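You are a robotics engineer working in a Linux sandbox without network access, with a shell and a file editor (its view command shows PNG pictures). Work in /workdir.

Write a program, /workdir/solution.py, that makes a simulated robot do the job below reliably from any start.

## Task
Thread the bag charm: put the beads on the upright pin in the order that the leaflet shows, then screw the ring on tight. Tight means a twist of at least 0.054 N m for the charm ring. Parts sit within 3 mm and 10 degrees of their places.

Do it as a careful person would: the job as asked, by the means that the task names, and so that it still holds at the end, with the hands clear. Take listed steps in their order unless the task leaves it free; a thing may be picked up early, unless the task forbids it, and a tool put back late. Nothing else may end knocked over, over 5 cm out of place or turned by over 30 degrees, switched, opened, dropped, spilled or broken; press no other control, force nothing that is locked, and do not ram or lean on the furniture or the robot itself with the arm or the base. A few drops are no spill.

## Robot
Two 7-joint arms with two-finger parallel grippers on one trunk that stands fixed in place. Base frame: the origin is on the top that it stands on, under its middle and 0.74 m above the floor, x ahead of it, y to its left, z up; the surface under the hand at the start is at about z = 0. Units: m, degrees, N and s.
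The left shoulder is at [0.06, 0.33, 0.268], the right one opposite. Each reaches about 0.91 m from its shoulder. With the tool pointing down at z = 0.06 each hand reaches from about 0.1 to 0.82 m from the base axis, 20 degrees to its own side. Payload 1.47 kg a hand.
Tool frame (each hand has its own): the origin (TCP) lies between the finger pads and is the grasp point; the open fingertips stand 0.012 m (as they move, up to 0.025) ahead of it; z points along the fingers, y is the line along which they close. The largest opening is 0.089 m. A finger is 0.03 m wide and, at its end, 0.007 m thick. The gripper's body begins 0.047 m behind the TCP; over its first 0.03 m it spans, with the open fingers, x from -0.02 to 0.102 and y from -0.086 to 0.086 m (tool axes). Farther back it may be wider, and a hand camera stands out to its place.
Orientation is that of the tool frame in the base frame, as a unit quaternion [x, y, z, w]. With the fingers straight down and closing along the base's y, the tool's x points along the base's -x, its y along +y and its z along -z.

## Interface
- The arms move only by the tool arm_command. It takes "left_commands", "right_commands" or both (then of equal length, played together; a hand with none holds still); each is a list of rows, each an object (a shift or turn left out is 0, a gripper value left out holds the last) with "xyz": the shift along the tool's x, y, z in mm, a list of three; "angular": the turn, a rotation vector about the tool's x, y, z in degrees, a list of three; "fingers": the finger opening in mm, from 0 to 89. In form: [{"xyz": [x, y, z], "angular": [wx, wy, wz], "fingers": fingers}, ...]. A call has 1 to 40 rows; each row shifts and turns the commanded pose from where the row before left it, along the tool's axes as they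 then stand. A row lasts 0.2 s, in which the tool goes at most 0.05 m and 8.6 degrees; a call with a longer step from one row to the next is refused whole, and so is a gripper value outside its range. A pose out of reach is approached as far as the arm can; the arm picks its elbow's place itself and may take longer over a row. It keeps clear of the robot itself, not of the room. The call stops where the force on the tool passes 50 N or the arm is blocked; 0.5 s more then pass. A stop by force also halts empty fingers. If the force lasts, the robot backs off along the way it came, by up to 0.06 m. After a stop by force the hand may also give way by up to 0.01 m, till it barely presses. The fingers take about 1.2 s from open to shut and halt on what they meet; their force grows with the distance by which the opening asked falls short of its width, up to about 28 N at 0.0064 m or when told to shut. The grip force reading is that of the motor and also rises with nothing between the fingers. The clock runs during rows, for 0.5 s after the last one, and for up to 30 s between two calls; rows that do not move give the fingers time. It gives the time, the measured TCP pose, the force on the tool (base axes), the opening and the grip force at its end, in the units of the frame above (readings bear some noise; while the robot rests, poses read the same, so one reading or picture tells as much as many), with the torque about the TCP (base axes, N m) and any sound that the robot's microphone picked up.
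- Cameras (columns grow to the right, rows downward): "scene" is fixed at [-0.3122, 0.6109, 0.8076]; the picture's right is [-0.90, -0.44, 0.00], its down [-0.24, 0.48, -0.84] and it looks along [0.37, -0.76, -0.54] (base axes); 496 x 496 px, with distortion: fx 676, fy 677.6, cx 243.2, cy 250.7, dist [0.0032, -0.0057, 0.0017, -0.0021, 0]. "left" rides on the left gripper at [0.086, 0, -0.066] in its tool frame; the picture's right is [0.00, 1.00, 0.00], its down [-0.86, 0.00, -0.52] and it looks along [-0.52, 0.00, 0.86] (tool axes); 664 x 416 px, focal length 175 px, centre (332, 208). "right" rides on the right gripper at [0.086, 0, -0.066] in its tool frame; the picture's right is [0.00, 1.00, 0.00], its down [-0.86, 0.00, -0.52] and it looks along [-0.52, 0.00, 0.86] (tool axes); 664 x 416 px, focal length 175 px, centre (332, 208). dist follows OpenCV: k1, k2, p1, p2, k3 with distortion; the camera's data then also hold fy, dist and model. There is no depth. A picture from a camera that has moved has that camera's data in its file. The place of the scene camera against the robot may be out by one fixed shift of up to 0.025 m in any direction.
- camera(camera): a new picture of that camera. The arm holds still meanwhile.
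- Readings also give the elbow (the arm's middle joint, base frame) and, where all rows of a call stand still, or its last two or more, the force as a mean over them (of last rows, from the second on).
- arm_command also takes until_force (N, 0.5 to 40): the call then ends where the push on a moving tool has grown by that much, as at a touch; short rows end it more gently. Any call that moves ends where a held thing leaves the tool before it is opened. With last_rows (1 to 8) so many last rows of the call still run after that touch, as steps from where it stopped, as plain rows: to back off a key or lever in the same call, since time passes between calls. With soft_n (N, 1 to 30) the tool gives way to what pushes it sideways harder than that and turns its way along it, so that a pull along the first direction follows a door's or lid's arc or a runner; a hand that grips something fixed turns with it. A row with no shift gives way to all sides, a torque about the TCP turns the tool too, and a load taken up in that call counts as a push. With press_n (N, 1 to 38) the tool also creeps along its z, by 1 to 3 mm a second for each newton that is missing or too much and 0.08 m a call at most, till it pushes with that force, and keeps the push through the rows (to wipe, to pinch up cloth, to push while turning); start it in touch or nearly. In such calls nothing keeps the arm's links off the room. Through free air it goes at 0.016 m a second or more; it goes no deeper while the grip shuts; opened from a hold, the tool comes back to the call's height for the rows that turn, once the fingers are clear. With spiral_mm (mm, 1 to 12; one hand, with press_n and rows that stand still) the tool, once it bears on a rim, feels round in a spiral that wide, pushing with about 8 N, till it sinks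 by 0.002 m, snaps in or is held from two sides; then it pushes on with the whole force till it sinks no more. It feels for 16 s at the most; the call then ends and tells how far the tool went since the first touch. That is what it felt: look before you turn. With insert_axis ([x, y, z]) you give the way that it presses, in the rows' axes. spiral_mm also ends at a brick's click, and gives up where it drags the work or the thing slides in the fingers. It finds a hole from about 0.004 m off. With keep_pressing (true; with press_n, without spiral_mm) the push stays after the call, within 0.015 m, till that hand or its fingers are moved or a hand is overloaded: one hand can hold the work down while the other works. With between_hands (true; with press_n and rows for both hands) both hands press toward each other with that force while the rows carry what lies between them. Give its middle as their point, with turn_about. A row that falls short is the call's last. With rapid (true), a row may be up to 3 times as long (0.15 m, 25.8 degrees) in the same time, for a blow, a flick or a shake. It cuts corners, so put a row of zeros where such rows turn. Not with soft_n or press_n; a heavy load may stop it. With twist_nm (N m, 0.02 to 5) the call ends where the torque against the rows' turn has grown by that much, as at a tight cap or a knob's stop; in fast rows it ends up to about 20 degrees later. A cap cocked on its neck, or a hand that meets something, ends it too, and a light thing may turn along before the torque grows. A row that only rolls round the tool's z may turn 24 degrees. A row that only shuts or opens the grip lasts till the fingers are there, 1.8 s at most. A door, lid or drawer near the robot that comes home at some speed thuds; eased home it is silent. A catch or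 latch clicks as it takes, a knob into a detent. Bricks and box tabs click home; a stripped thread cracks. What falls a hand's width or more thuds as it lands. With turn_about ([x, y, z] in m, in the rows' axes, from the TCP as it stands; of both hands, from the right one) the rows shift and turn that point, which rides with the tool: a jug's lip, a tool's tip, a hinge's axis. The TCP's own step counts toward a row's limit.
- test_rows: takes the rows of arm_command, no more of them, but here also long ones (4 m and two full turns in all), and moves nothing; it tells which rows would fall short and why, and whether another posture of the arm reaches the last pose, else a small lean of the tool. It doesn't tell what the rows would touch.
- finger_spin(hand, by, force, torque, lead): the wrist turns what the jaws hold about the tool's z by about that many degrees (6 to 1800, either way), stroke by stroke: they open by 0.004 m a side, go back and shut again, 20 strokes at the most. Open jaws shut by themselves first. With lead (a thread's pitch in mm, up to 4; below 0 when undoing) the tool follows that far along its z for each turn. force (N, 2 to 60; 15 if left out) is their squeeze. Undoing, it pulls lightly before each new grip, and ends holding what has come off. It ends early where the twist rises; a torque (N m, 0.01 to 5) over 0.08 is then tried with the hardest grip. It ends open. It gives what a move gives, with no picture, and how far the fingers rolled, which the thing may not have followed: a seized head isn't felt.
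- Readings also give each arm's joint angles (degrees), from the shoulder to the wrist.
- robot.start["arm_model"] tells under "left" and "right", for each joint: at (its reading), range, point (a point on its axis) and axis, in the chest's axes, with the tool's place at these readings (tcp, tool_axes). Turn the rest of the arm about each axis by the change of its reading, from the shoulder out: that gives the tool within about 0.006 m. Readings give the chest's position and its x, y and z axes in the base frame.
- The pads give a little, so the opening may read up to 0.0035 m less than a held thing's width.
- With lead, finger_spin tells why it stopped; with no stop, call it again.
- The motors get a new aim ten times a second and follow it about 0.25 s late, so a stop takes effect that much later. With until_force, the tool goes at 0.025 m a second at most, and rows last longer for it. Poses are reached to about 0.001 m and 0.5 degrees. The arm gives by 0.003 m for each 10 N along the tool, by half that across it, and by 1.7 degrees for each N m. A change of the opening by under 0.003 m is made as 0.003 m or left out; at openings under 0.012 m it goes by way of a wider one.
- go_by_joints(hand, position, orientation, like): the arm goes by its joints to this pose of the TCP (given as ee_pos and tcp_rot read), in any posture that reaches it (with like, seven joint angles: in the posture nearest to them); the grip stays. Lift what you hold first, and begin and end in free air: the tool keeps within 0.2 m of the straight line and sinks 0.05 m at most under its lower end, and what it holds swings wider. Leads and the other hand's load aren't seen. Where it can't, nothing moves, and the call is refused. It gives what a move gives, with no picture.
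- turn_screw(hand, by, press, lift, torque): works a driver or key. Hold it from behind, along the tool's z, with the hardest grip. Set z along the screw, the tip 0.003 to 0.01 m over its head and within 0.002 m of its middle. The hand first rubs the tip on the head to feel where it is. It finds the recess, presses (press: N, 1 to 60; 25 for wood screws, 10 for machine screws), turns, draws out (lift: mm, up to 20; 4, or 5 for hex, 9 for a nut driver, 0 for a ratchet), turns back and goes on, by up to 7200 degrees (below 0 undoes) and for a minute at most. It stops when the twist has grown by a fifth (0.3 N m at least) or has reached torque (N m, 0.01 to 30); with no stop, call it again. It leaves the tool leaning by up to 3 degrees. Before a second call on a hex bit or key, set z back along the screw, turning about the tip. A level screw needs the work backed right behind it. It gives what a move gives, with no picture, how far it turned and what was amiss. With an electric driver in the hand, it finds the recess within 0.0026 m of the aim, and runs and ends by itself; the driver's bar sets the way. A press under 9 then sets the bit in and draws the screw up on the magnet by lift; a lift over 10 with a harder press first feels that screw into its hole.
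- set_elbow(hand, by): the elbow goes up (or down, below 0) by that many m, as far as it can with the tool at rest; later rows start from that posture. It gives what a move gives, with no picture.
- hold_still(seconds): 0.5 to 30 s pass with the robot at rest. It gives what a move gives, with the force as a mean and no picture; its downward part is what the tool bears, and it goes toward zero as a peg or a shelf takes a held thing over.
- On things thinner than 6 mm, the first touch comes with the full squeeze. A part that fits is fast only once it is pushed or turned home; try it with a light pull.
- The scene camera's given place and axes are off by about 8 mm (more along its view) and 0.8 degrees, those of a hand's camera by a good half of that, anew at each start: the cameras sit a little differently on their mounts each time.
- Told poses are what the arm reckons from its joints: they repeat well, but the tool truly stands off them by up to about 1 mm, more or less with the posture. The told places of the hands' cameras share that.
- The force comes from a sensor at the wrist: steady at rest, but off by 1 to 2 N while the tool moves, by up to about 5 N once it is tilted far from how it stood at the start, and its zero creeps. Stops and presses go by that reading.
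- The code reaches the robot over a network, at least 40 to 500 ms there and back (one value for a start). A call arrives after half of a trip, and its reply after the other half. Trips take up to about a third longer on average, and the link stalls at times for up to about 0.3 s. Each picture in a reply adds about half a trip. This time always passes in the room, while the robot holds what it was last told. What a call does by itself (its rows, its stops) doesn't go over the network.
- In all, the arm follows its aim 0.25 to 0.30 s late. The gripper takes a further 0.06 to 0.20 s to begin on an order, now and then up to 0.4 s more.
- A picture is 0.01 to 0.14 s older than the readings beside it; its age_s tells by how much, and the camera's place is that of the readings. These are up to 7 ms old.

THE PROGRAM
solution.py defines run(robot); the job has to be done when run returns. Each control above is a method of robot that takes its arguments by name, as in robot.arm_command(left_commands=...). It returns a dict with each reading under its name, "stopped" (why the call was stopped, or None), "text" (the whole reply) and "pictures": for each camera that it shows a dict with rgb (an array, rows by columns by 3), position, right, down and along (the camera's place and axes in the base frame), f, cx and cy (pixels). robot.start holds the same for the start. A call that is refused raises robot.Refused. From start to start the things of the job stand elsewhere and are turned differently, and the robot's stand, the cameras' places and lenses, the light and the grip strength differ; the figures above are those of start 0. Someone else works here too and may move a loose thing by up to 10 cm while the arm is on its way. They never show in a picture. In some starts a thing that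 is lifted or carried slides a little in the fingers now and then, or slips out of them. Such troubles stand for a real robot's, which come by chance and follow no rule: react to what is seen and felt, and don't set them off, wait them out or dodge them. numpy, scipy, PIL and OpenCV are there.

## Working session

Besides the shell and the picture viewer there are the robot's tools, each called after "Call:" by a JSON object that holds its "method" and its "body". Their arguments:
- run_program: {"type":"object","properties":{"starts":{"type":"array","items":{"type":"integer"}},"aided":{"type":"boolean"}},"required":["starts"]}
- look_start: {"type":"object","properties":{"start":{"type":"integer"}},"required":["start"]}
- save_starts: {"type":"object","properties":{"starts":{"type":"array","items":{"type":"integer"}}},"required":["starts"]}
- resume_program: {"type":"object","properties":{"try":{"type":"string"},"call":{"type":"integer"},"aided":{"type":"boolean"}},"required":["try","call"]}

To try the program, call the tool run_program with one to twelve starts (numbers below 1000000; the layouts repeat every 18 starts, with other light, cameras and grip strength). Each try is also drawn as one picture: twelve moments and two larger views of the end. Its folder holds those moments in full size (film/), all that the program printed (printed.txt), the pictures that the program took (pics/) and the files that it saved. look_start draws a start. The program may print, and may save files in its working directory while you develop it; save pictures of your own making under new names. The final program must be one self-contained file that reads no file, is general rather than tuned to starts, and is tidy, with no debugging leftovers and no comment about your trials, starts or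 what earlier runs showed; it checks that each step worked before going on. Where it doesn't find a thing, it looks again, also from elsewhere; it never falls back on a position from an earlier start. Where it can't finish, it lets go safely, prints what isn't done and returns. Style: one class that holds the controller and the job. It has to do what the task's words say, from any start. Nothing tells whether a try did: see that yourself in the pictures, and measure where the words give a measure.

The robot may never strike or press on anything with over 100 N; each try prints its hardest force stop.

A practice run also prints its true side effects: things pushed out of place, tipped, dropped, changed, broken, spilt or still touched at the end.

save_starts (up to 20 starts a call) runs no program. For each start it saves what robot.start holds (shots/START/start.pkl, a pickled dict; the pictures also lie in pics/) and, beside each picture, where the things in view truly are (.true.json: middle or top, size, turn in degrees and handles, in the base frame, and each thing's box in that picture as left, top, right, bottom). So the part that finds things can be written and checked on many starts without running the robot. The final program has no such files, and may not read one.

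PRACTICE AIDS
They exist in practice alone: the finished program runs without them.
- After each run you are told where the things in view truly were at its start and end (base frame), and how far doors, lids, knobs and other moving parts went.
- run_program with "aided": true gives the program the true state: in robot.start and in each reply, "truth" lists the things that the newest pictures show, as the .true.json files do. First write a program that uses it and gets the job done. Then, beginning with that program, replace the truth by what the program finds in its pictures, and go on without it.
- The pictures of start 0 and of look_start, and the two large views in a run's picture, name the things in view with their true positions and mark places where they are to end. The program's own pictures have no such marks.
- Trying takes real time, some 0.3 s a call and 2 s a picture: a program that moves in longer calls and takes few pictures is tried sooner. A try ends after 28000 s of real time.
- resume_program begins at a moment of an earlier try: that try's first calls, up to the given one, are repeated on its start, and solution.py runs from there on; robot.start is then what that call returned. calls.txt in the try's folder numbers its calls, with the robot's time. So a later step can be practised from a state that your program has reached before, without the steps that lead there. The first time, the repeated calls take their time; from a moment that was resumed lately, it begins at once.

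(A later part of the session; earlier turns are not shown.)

View /workdir/runs/039_start63/film.png

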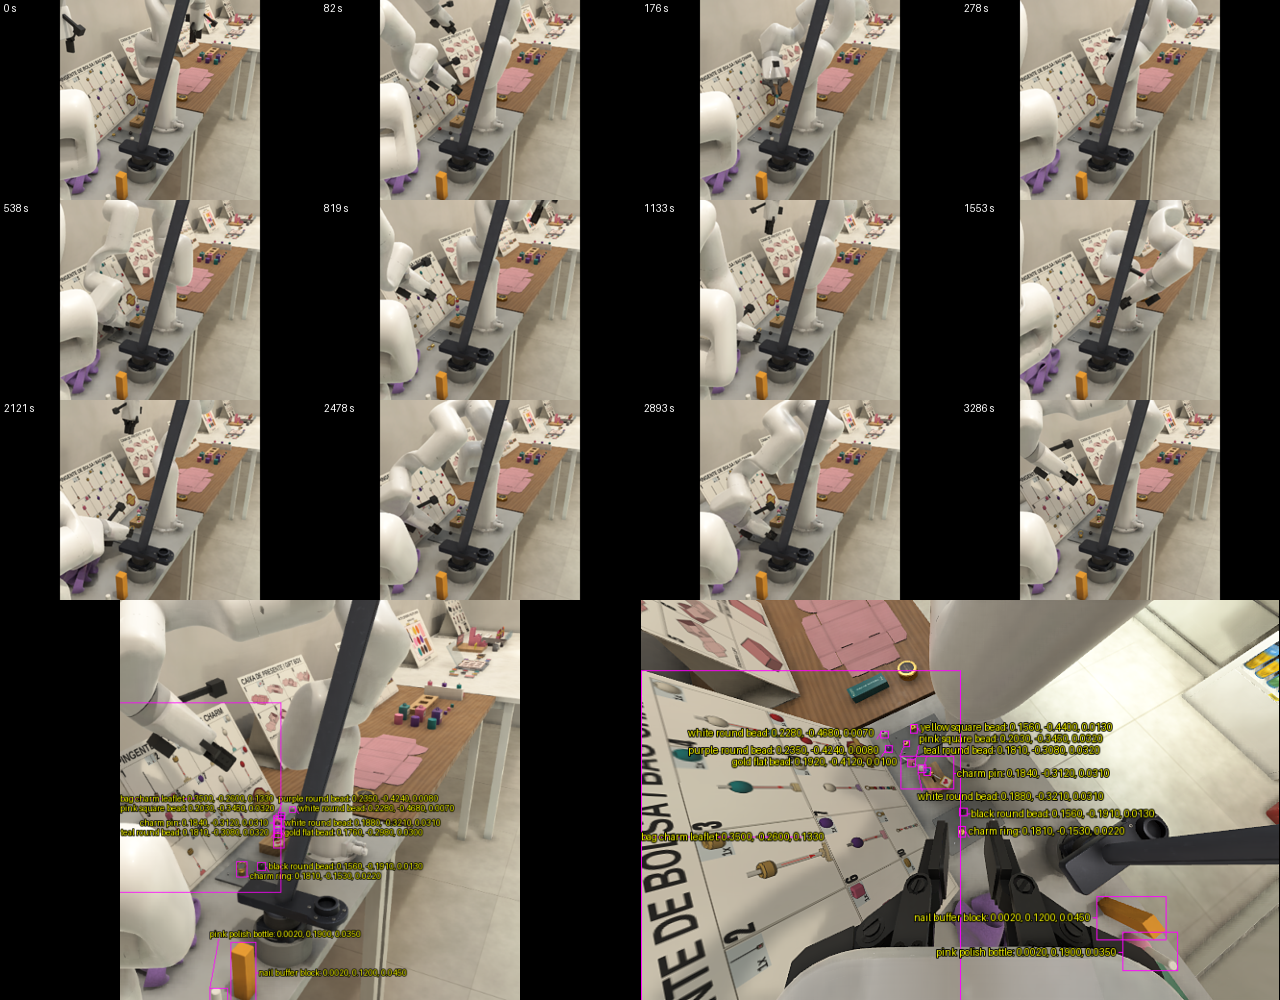

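```bash
cd /workdir && cat src/b_plan.py
```

```text
    # ------------------------------------------------------------------ geometry

    @staticmethod
    def level(heading):
        """The level unit vector with this heading."""
        turn = np.radians(heading)
        return np.stack([np.cos(turn), np.sin(turn), 0 * turn], -1)

    @staticmethod
    def bearing(vector):
        return np.degrees(np.arctan2(vector[..., 1], vector[..., 0]))

    @staticmethod
    def wrap(angle, period=360.0):
        return (angle + period / 2) % period - period / 2

    def stance(self, point, heading, lean=LEAN, held=TOE):
        """The tool pose that has the tool's point `held` at `point`, leaning towards `heading`."""
        ahead, c, s = self.level(heading), np.cos(np.radians(lean)), np.sin(np.radians(lean))
        x, z = c * ahead + s * UP, s * ahead - c * UP
        axes = np.column_stack([x, np.cross(z, x), z])
        return point - axes @ held, axes

    @staticmethod
    def finger_reach(opening):
        """How far the fingertips stand ahead of the TCP; they swing on 55 mm links."""
        return np.sqrt(0.055 ** 2 - (opening / 2 - 0.009) ** 2) - 0.0305

    # ------------------------------------------------------------------ kinematics

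    def load_arm(self, hand):
        """Restate the robot's arm model for the folded posture."""
        model, chest = self.robot.start["arm_model"][hand], np.array(self.now["chest position"])
        axes = np.array(model["axis"])
        arm = self.arm[hand] = {
            "at": np.array(model["at"]), "range": np.array(model["range"]),
            "point": np.array(model["point"]) + chest,
            "axis": axes / np.linalg.norm(axes, axis=1, keepdims=True),
            "tcp": np.array(model["tcp"]) + chest, "tool": np.array(model["tool_axes"]).T}
        folded = self.forward(hand, FOLDED[None])
        arm.update({key: folded[key][0] for key in ("point", "axis", "tcp", "tool")}, at=FOLDED)

    def forward(self, hand, joints):
        """Joint places and axes, link turns and the tool pose, for each row of joint angles."""
        arm, count = self.arm[hand], len(joints)
        turn, shift = np.tile(np.eye(3), (count, 1, 1)), np.zeros((count, 3))
        points, axes, turns = [], [], []
        for point, axis, angle in zip(arm["point"], arm["axis"], np.radians(joints - arm["at"]).T):
            points.append(turn @ point + shift)
            axes.append(turn @ axis)
            cross, angle = np.cross(np.eye(3), axis), angle[:, None, None]
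            turn = turn @ (np.eye(3) + np.sin(angle) * cross + (1 - np.cos(angle)) * (cross @ cross))
            shift = points[-1] - turn @ point
            turns.append(turn)
        return {"point": np.stack(points, 1), "axis": np.stack(axes, 1), "turn": np.stack(turns, 1),
                "tcp": turn @ arm["tcp"] + shift, "tool": turn @ arm["tool"]}

    def inverse(self, hand, joints, places, tools, steps):
        """Move each row of joint angles to its tool pose; also tells which rows got there."""
        low, high = self.arm[hand]["range"].T
        for _ in range(steps):
            state = self.forward(hand, joints)
            twist = Rotation.from_matrix(tools @ state["tool"].transpose(0, 2, 1)).as_rotvec()
            error = np.hstack([places - state["tcp"], 0.25 * twist])
            lever = state["tcp"][:, None] - state["point"]
            effect = np.concatenate([np.cross(state["axis"], lever), 0.25 * state["axis"]], 2)
            normal = effect.transpose(0, 2, 1) @ effect + 1e-4 * np.eye(6)
            step = np.degrees(effect @ np.linalg.solve(normal, error[..., None]))[..., 0]
            step /= np.maximum(1, np.abs(step).max(1, keepdims=True) / 20)
            joints = np.clip(joints + step, low, high)
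        return joints, np.linalg.norm(error, axis=1) < 0.002

    # ------------------------------------------------------------------ clearance

    def hand_balls(self, opening):
        """The hand as balls (x, y, z in the tool's axes, radius); the fingers' come last."""
        half, tip = opening / 2, self.finger_reach(opening)
        balls = [(0, 0, -0.16, 0.042), (0, 0, -0.12, 0.047), (0.065, 0, -0.1, 0.018),
                 (-0.045, 0, -0.1, 0.022), (-0.045, 0, -0.125, 0.022)]
        for side in (1, -1):
            balls += [(0.089, side * 0.008, -0.071, 0.02), (0, side * 0.03, -0.09, 0.035),
                      (0, side * (half / 2 + 0.036), -0.062, 0.021), (0, side * (half + 0.018), tip - 0.064, 0.02)]
        for side in (1, -1):
            balls += [(x, side * (half + radius), tip - back, radius)
                      for back, radius in ((0.003, 0.0038), (0.01, 0.004), (0.018, 0.0045),
                                           (0.028, 0.006), (0.04, 0.008))
                      for x in np.linspace(radius - 0.016, 0.016 - radius, 4)]
        return np.array(balls)

    def body(self, hand, joints, opening):
        """Centres and radii of the balls of arm and hand, for each row of joint angles."""
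        arm, state, balls = self.arm[hand], self.forward(hand, joints), self.hand_balls(opening)
        link = ARM_BALLS[:, 0].astype(int)
        local = ARM_BALLS[:, 1:4] + arm["point"][0] - arm["point"][link]
        links = state["point"][:, link] + np.einsum("nkij,kj->nki", state["turn"][:, link], local)
        tool = state["tcp"][:, None] + balls[:, :3] @ state["tool"].transpose(0, 2, 1)
        return np.concatenate([links, tool], 1), np.r_[ARM_BALLS[:, 4], balls[:, 3]]

    def pedestal_posts(self, shapes):
        """These shapes on both pedestals, as upright cylinders (x, y, radius, bottom, top)."""
        return np.array([(arm["point"][0, 0] + ahead, arm["point"][0, 1], *shape)
                         for ahead, *shape in shapes for arm in self.arm.values()])

    def robot_posts(self):
        """The pedestals and the mast between them."""
        mast = [(0.0, 0.0, 0.045, 0.0, 1.5), (0.0, 0.0, 0.07, 0.0, 0.1)]
        return np.vstack([self.pedestal_posts(FLANGE + HOUSING + COLUMN), mast])

    def pin_posts(self):
        return np.array([(*self.pin[:2], 0.008, 0.0, self.stack_top), (*self.pin[:2], 0.003, 0.0, PIN_TOP)])

    @staticmethod
    def middle_height(kind, tilt=0):
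        """How high over the ground a part has its middle; for the ring, that of its nut."""
        return SIZE[kind][0] / 2 if tilt else 0.005 if kind == "ring" else SIZE[kind][1] / 2

    def part_posts(self, part):
        (x, y, z), (width, height) = part["at"], SIZE[part["kind"]]
        top = z + (width if part["tilt"] else height)
        if part["kind"] != "ring":
            return np.array([(x, y, 0.0095 if part["kind"] in SQUARE else 0.0085, -1, top)])
        loop = part["at"] + 0.0165 * self.level(part["yaw"]) * (part["tilt"] > 0)
        return np.array([(x, y, 0.0085, -1, z + width), (*loop[:2], 0.012, -1, top)])

    def posts(self, but=None):
        """The job's things as upright cylinders. Mats, block and the part `but` only mark known ground."""
        ground = [(x, y, 0.06, -1, -1) for x, y, _ in self.placed(np.array(MATS + (BLOCK,))[:, :3], self.station)[0]]
        parts = [self.part_posts(part) - [0, 0, 0, 0, part is but] for part in self.parts if part["real"]]
        return np.vstack([self.pin_posts(), ground, *parts])

    def box_distance(self, points, box, top):
        """Distance to a box of the station; below zero inside it."""
        local = (points - self.pin) @ self.level(self.station[2] + np.array([0, 90])).T
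        out = np.concatenate([np.abs(local - box[:2]) - box[2:], points[..., 2:] - top], -1)
        return np.linalg.norm(np.maximum(out, 0), axis=-1) + np.minimum(out.max(-1), 0)

    @staticmethod
    def corner_distance(one, other):
        """Distance to a solid, from those to two of its faces that meet at a right angle."""
        return np.where((one > 0) & (other > 0), np.hypot(one, other), np.maximum(one, other))

    def post_distance(self, points, posts):
        """Distance from each point to each post, and its level part."""
        x, y, z = (points[..., i, None] for i in range(3))
        out = np.hypot(x - posts[:, 0], y - posts[:, 1]) - posts[:, 2]
        return self.corner_distance(out, np.maximum(posts[:, 3] - z, z - posts[:, 4])), out

    def leaflet_distance(self, points, frame, width=LEAFLET_WIDTH):
        """Distance to a leaflet with this frame, and to all that stands behind it."""
        slope, offsets = np.radians(LEAFLET_SLOPE), points - [frame[0], frame[1], 0]
        normal = np.cos(slope) * UP - np.sin(slope) * self.level(frame[2] + 90)
        out = np.maximum(offsets @ normal, points[..., 2] - LEAFLET_TOP)
        return self.corner_distance(out, np.abs(offsets @ self.level(frame[2])) - width / 2)

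    def room_distance(self, centres, radii, but):
        """Distance from the centres to the room. Away from the known things it counts as tall."""
        z, (robot, beside) = centres[..., 2], self.post_distance(centres, self.robot_posts())
        robot = robot.min(-1) - BODY_MARGIN * (radii > 0.01)
        if self.leaflet is None:
            return np.minimum(robot, z - LEAFLET_TOP - 0.015)
        things, out = self.post_distance(centres, self.posts(but))
        away = np.minimum(beside.min(-1), out.min(-1))
        floor = np.clip(0.7 * (away - 0.1), np.where(radii > 0.01, 0.0, -1.0), LEAFLET_TOP)
        back = self.level(self.station[2] + 90)
        others = [(x, y, self.station[2]) for x, y, _ in self.placed(OTHER_LEAFLETS, self.station)[0]]
        room = np.minimum.reduce([things.min(-1), z - floor, BACK_LIMIT - (centres - self.pin) @ back,
                                  self.box_distance(centres, BLOCK, BLOCK_TOP),
                                  self.leaflet_distance(centres, self.leaflet) - 0.002 - radii / 10,
                                  *(self.leaflet_distance(centres, frame, 1.0) for frame in others)])
        return np.minimum(robot, room + (but["leeway"] if but else 0.0) * np.where(radii > 0.01, 0.5, 1.0))

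    def gaps(self, hand, joints, opening, but=None, keep_off=None):
        """Each ball's gap to the nearest obstacle, for each row of joint angles; and the balls' radii."""
        centres, radii = self.body(hand, joints, opening)
        distance = self.room_distance(centres, radii, but)
        distance[:, :PEDESTAL_BALLS - 1] = 1.0
        far = len(ARM_BALLS) - 4
        own = np.linalg.norm(centres[:, far:, None] - centres[:, None, :PEDESTAL_BALLS], axis=3)
        distance[:, far:] = np.minimum(distance[:, far:], (own - radii[:PEDESTAL_BALLS]).min(2) - 0.02)
        if keep_off is not None:
            distance = np.minimum(distance, keep_off.query(centres)[0] - 0.05)
        return distance - radii, radii

    # ------------------------------------------------------------------ planning

    def postures(self, hand, routes):
        """Many ways to follow the routes: the route's number and the joint angles at its poses."""
        arm, seeds = self.arm[hand], max(12, 300 // len(routes))
        number = np.repeat(np.arange(len(routes)), seeds)
        places = np.array([[pose[0] for pose in route["poses"]] for route in routes])[number]
        tools = np.array([[pose[1] for pose in route["poses"]] for route in routes])[number]
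        sense = np.sign(arm["axis"][0, 2])
        outward = self.bearing(places[:, 0] - 0.25 * tools[:, 0, :, 2] - arm["point"][0])
        swivel = self.random.uniform(-110, 110, len(number))
        roll = outward - self.bearing(tools[:, 0, :, 0]) + self.random.uniform(-40, 40, len(number))
        joints = np.tile([0, 0, 0, 120, 0, 70, 0.0], (len(number), 1))
        joints[:, [0, 2, 6]] = sense * self.wrap(np.column_stack([outward + swivel, -swivel, roll]))
        joints[:, 1] = self.random.uniform(-50, 50, len(number))
        joints[::seeds] = self.now[hand + "_joint angles"]
        good, path = np.ones(len(number), bool), []
        for i in range(places.shape[1]):
            joints, there = self.inverse(hand, joints, places[:, i], tools[:, i], 8 if i else 25)
            good &= there
            path.append(joints)
        return number[good], np.stack(path, 1)[good]

    def plans(self, hand, routes, opening, but=None, keep_off=None):
        """The best ways in which this hand can get to a route and follow it, each with its cost.

        Near a joint's limit, or with elbow or wrist stretched out, the arm would swing its elbow as it likes.
        """
        number, path = self.postures(hand, routes)
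        if not len(number):
            return []
        start, (low, high) = np.array(self.now[hand + "_joint angles"]), self.arm[hand]["range"].T
        free = np.divide(*self.gaps(hand, path.reshape(-1, 7), opening, but, keep_off))
        free = free.reshape(*path.shape[:2], -1).min(1)
        slack = np.minimum(path - low, high - path)
        slack[..., 3] = np.minimum(slack[..., 3], (path[..., 3] - 25) / 2)
        slack[..., 5] = np.minimum(slack[..., 5], np.maximum(path[..., 5] * np.sign(path[:, :1, 5]), 0))
        elbow = self.forward(hand, path[:, 0])["point"][:, 3, 2] - self.arm[hand]["point"][0, 2]
        cost = (np.exp(-5 * free).sum(1) + 3 * np.exp(-slack.min(1) / 5).sum(1)
                + 30 * (0.3 - elbow) ** 2 + (path[:, 0, 2] / 200) ** 2
                + 0.002 * np.abs(np.diff(path, axis=1))[..., :6].max(2, initial=0).sum(1)
                + 0.002 * np.abs(path[:, 0] - start).max(1)
                + sum(6 * np.exp(-np.abs(path[:, 0] - joints).max(1) / 25) for joints in self.refused[hand])
                + np.array([route["cost"] for route in routes])[number])
        found, misses = [], np.zeros(len(routes))
        for i in np.argsort(cost):
            if free[i].min() > 0 and misses[number[i]] < 4 and len(found) < 3:
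                way = self.way(hand, path[i, 0], but)
                if way is None:
                    misses[number[i]] += 1
                else:
                    found.append(dict(hand=hand, route=routes[number[i]], cost=cost[i], way=way, path=path[i]))
        return found

    def way(self, hand, goal, but):
        """Joint angles from the present ones to the goal, with a clear straight way between them."""
        start = np.array(self.now[hand + "_joint angles"])
        state = self.forward(hand, np.array([(start + goal) / 2, goal]).repeat(2, axis=0))
        raised, _ = self.inverse(hand, np.array([(start + goal) / 2, goal]).repeat(2, axis=0),
                                 state["tcp"] + np.outer([0.08, 0.18] * 2, UP), state["tool"], 10)
        for way in [[start, goal]] + [[start, via, goal] for via in raised]:
            gaps, _ = self.gaps(hand, self.between(way, 2), self.now[hand + "_grip_width"], but)
            if (gaps >= np.minimum(0.02, np.minimum(gaps[0], gaps[-1]) - 0.004)).all():
                return way
        return None

    @staticmethod
    def between(way, step):
        """The way's joint angles, at most `step` degrees apart."""
        return np.vstack([way[0]] + [np.linspace(a, b, 2 + int(np.abs(b - a).max() / step))[1:]
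                                     for a, b in zip(way, way[1:])])

    def go_to(self, hands, routes, opening, but=None):
        """Bring the best-placed hand to the first pose of the best route, and return that route."""
        balls = self.hand_balls(opening)
        routes = [route for route in sorted(routes, key=lambda route: route["cost"]) if all(
            (self.room_distance(place + balls[:, :3] @ tool.T, balls[:, 3], but) > balls[:, 3]).all()
            for place, tool in route["poses"])]
        for _ in range(4):
            plans, refusals = [], sum(map(len, self.refused.values()))
            for first in range(0, len(routes), 48):
                if all(plan["cost"] > routes[first]["cost"] + 1 for plan in plans):
                    plans += [plan for hand in hands
                              for plan in self.plans(hand, routes[first:first + 48], opening, but)]
            for plan in sorted(plans, key=lambda p: p["cost"] + 0.2 * (p["hand"] != self.hand)):
                if self.make_way(plan) and self.swing(plan["hand"], plan["way"]):
                    self.hand = plan["hand"]
                    if not self.held and abs(self.reading("grip_width") - opening) > 0.003:
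                        self.fingers(opening)
                    return plan["route"]
            if refusals == sum(map(len, self.refused.values())):
                break
        return None

    def make_way(self, plan):
        """Take the idle arm out of the space that the plan sweeps, and from over the pin."""
        idle = OTHER[plan["hand"]]
        centres, radii = self.body(plan["hand"], np.vstack([self.between(plan["way"], 12), plan["path"]]), OPENING)
        over_pin = self.pin * [1, 1, 0] + np.outer(np.arange(0.15, 0.6, 0.03), UP)
        taken = cKDTree(np.vstack([centres[:, radii > 0.015].reshape(-1, 3), over_pin]))
        opening = self.now[idle + "_grip_width"]
        centres, radii = self.body(idle, np.array([self.now[idle + "_joint angles"]]), opening)
        if (taken.query(centres[0])[0] - radii).min() > 0.07:
            return True
        shoulder = self.arm[idle]["point"][0]
        heading = self.bearing(self.pose(idle)[1][:, 0])
        routes = [{"cost": 0.0, "poses": [self.stance(
            shoulder + out * self.level(np.sign(shoulder[1]) * side) + 0.06 * UP, heading + turn, lean)]}
            for out in (0.3, 0.42) for side in (-40, 0, 40, 80, 110)
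            for turn in (-40, 0, 40) for lean in (10, LEAN)]
        return any(self.swing(idle, away["way"])
                   for away in self.plans(idle, routes, opening, keep_off=taken))

    # ------------------------------------------------------------------ motion

    def pose(self, hand=None):
        hand = hand or self.hand
        return np.array(self.now[hand + "_ee_pos"]), Rotation.from_quat(self.now[hand + "_tcp_rot"]).as_matrix()

    def where(self, held=TOE):
        """Where a point of the working hand is."""
        place, tool = self.pose()
        return place + tool @ held

    def heading(self):
        return self.bearing(self.pose()[1][:, 1]) + 90

    def reading(self, name):
        return np.array(self.now[f"{self.hand}_{name}"])

    def take_in(self, reply):
        """Keep a move's readings; True unless something stopped it. A part that slips away interrupts the work."""
        self.now.update(reply)
        if self.held and not self.grips(self.held["width"]):
            raise InterruptedError("the part has slipped out of the fingers")
        return not reply["stopped"]

    def swing(self, hand, way):
        """Go by the joints, in hops short enough to stay on the way that was checked; True if the arm got there."""
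        if np.abs(way[0] - self.now[hand + "_joint angles"]).max() > 2:
            return False
        hops = self.between(way, 70)[1:]
        state = self.forward(hand, hops)
        try:
            there = all(self.take_in(self.robot.go_by_joints(
                hand=hand, position=place.tolist(), orientation=Rotation.from_matrix(tool).as_quat().tolist(),
                like=like.tolist())) for like, place, tool in zip(hops, state["tcp"], state["tool"]))
        except self.robot.Refused:
            there = False
        if not there:
            self.refused[hand].append(way[-1])
        return there

    def command(self, rows, **options):
        """Play rows with the working hand; True unless something stopped them."""
        return all(self.take_in(self.robot.arm_command(**{self.hand + "_commands": rows[first:first + 40]}, **options))
                   for first in range(0, len(rows), 40))

    def move(self, *poses, step=0.02, **options):
        """Go through the poses in straight lines; True if the hand got to the last."""
        rows, (place, tool) = [], self.pose()
        for goal, goal_tool in poses:
            shift, twist = goal - place, Rotation.from_matrix(tool.T @ goal_tool).as_rotvec()
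            count = 1 + int(max(np.linalg.norm(shift) / step, np.degrees(np.linalg.norm(twist)) / 6))
            for i in range(count):
                axes = tool @ Rotation.from_rotvec(twist * i / count).as_matrix()
                rows.append({"xyz": (1000 * shift @ axes / count).tolist(),
                             "angular": (np.degrees(twist) / count).tolist()})
            place, tool = goal, goal_tool
        return self.command(rows, **options) and np.linalg.norm(self.pose()[0] - place) < 0.003

    def shift(self, by, **options):
        place, tool = self.pose()
        return self.move((place + by, tool), **options)

    def feel_down(self, depth, step=0.001):
        """Lower the hand gently; True if it met something."""
        self.shift(-depth * UP, step=step, until_force=3)
        return bool(self.now["stopped"])

    def settle(self, place, tool, side):
        """Come onto a pose from one side, more exactly than one move does; gives the level error."""
        for _ in range(3):
            self.move((place + 0.002 * side, tool), (place, tool), step=0.0015)
            error = np.linalg.norm((self.pose()[0] - place)[:2])
            if error < 0.0005:
                break
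        return error

    def rise(self, height=TRAVEL_Z):
        if self.where()[2] < height - 0.003:
            self.shift((height - self.where()[2]) * UP)

    def fingers(self, opening):
        self.command([{"fingers": 1000 * opening}])
        return float(self.reading("grip_width"))

    def grips(self, width, exactly=False):
        """True if the fingers have halted on a thing of this width; `exactly` tells the kinds of bead apart."""
        under, over = (0.0016, 0.0004) if exactly else (0.003, 0.0012)
        return -under < self.reading("grip_width") - width < over

    def release(self):
        self.held = None
        self.fingers(OPENING)
```

```bash
cd /workdir && ls runs/039_start63/pics | head -20; cat runs/039_start63/pics/$(ls runs/039_start63/pics | grep json | sed -n 10p); for s in 63 68 71 72; do echo; echo $s; ls runs/039_start$s/pics | grep png | wc -l; done; cat dev/mont.py dev/lib.py
```

```text
000_left.json
000_left.png
000_right.json
000_right.png
000_scene.json
000_scene.png
010_right.json
010_right.png
017_left.json
017_left.png
020_left.json
020_left.png
027_left.json
027_left.png
046_left.json
046_left.png
048_left.json
048_left.png
082_right.json
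082_right.png
{"position": [0.1259, -0.4429, 0.1837], "right": [0.9406, 0.3396, -0.0001], "down": [0.33, -0.9143, -0.2353], "along": [-0.08, 0.2213, -0.9719], "f": 174.9, "cx": 332.0, "cy": 208.0, "age_s": 0.032}
63
145

68
110

71
103

72
216
import sys,cv2,numpy as np
# usage: mont.py out cols scale x0 y0 x1 y1 files...
out,cols,sc=sys.argv[1],int(sys.argv[2]),float(sys.argv[3]); x0,y0,x1,y1=map(int,sys.argv[4:8])
ims=[]
for f in sys.argv[8:]:
    a=cv2.resize(cv2.imread(f)[y0:y1,x0:x1],None,fx=sc,fy=sc,interpolation=cv2.INTER_CUBIC if sc>1 else cv2.INTER_AREA)
    cv2.putText(a,f.split('/')[-1][:-4],(3,14),0,0.5,(0,255,255),1); ims.append(a)
H=max(i.shape[0] for i in ims);W=max(i.shape[1] for i in ims)
ims=[cv2.copyMakeBorder(i,0,H-i.shape[0],0,W-i.shape[1],0) for i in ims]
while len(ims)%cols: ims.append(ims[0]*0)
cv2.imwrite(out,np.vstack([np.hstack(ims[i:i+cols]) for i in range(0,len(ims),cols)]))
import sys,json,time; sys.path.insert(0,'/workdir/dev')
from viz import *
np.set_printoptions(suppress=True,precision=3,linewidth=200)
exec(compile(''.join(open(f).read() for f in sorted(glob.glob('/workdir/src/[a-z]_*.py'))),'core','exec'))
class R0:
    def __init__(s,n): s.start=pickle.load(open(f'/workdir/shots/{n}/start.pkl','rb')) if isinstance(n,int) else n
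def truth0(n):
    th={}
    for c in ['scene','left','right']:
        for t in json.load(open(f'/workdir/shots/{n}/pics/000_{c}.true.json'))['things']:
            if 'centre' in t: th[(t['name'],tuple(t['centre']))]=t
    return list(th.values())
def station0(n): return np.array([0.504,0.33,45] if n%18 in(1,13) else [0.176,-0.29,-90])
def job_for(run):
    L=load(run); d=sorted(glob.glob(f'/workdir/runs/{run}*'),key=len)[0]; n=int(d.split('start')[1])
    st=[e for e in L if e['tag']=='START']
    j=CharmThreader(R0(st[0]['start'] if st else n)); j.n=n
    return j,[e for e in L if e['tag']!='START']
def view_of(j,e):
    j.now.update(e['now']); j.hand=e['hand']; return j.develop(e['pic'],e['hand'])
def leaf_truth(T):
    L=[t for t in T if t['name']=='bag charm leaflet']
    if not L: return None
    L=L[0]; return np.r_[(np.array(L['centre'])-0.098*CharmThreader.level(L['yaw']+90))[:2],L['yaw']]
def rect(j,v,f,res=0.001):
    a,u=np.meshgrid(np.arange(-0.22,0.22,res),np.arange(0.305,-0.01,-res)); px=j.pixels(v,j.on_leaflet(a,u,f)[0]).astype(np.float32)
    return cv2.remap((v['rgb']*np.where(np.isnan(v['blank']),0.4,1)[...,None]).astype(np.float32),px[...,0],px[...,1],cv2.INTER_LINEAR)
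def tparts(T):
    out=[]
    for t in T:
        if 'bead' in t['name'] or t['name']=='charm ring':
            k='ring' if 'ring' in t['name'] else t['name'].split()[0]
            out.append(dict(kind=k,at=np.array(t['centre']),yaw=t.get('yaw',0),tilt=t.get('tilt',0)))
    return out
```

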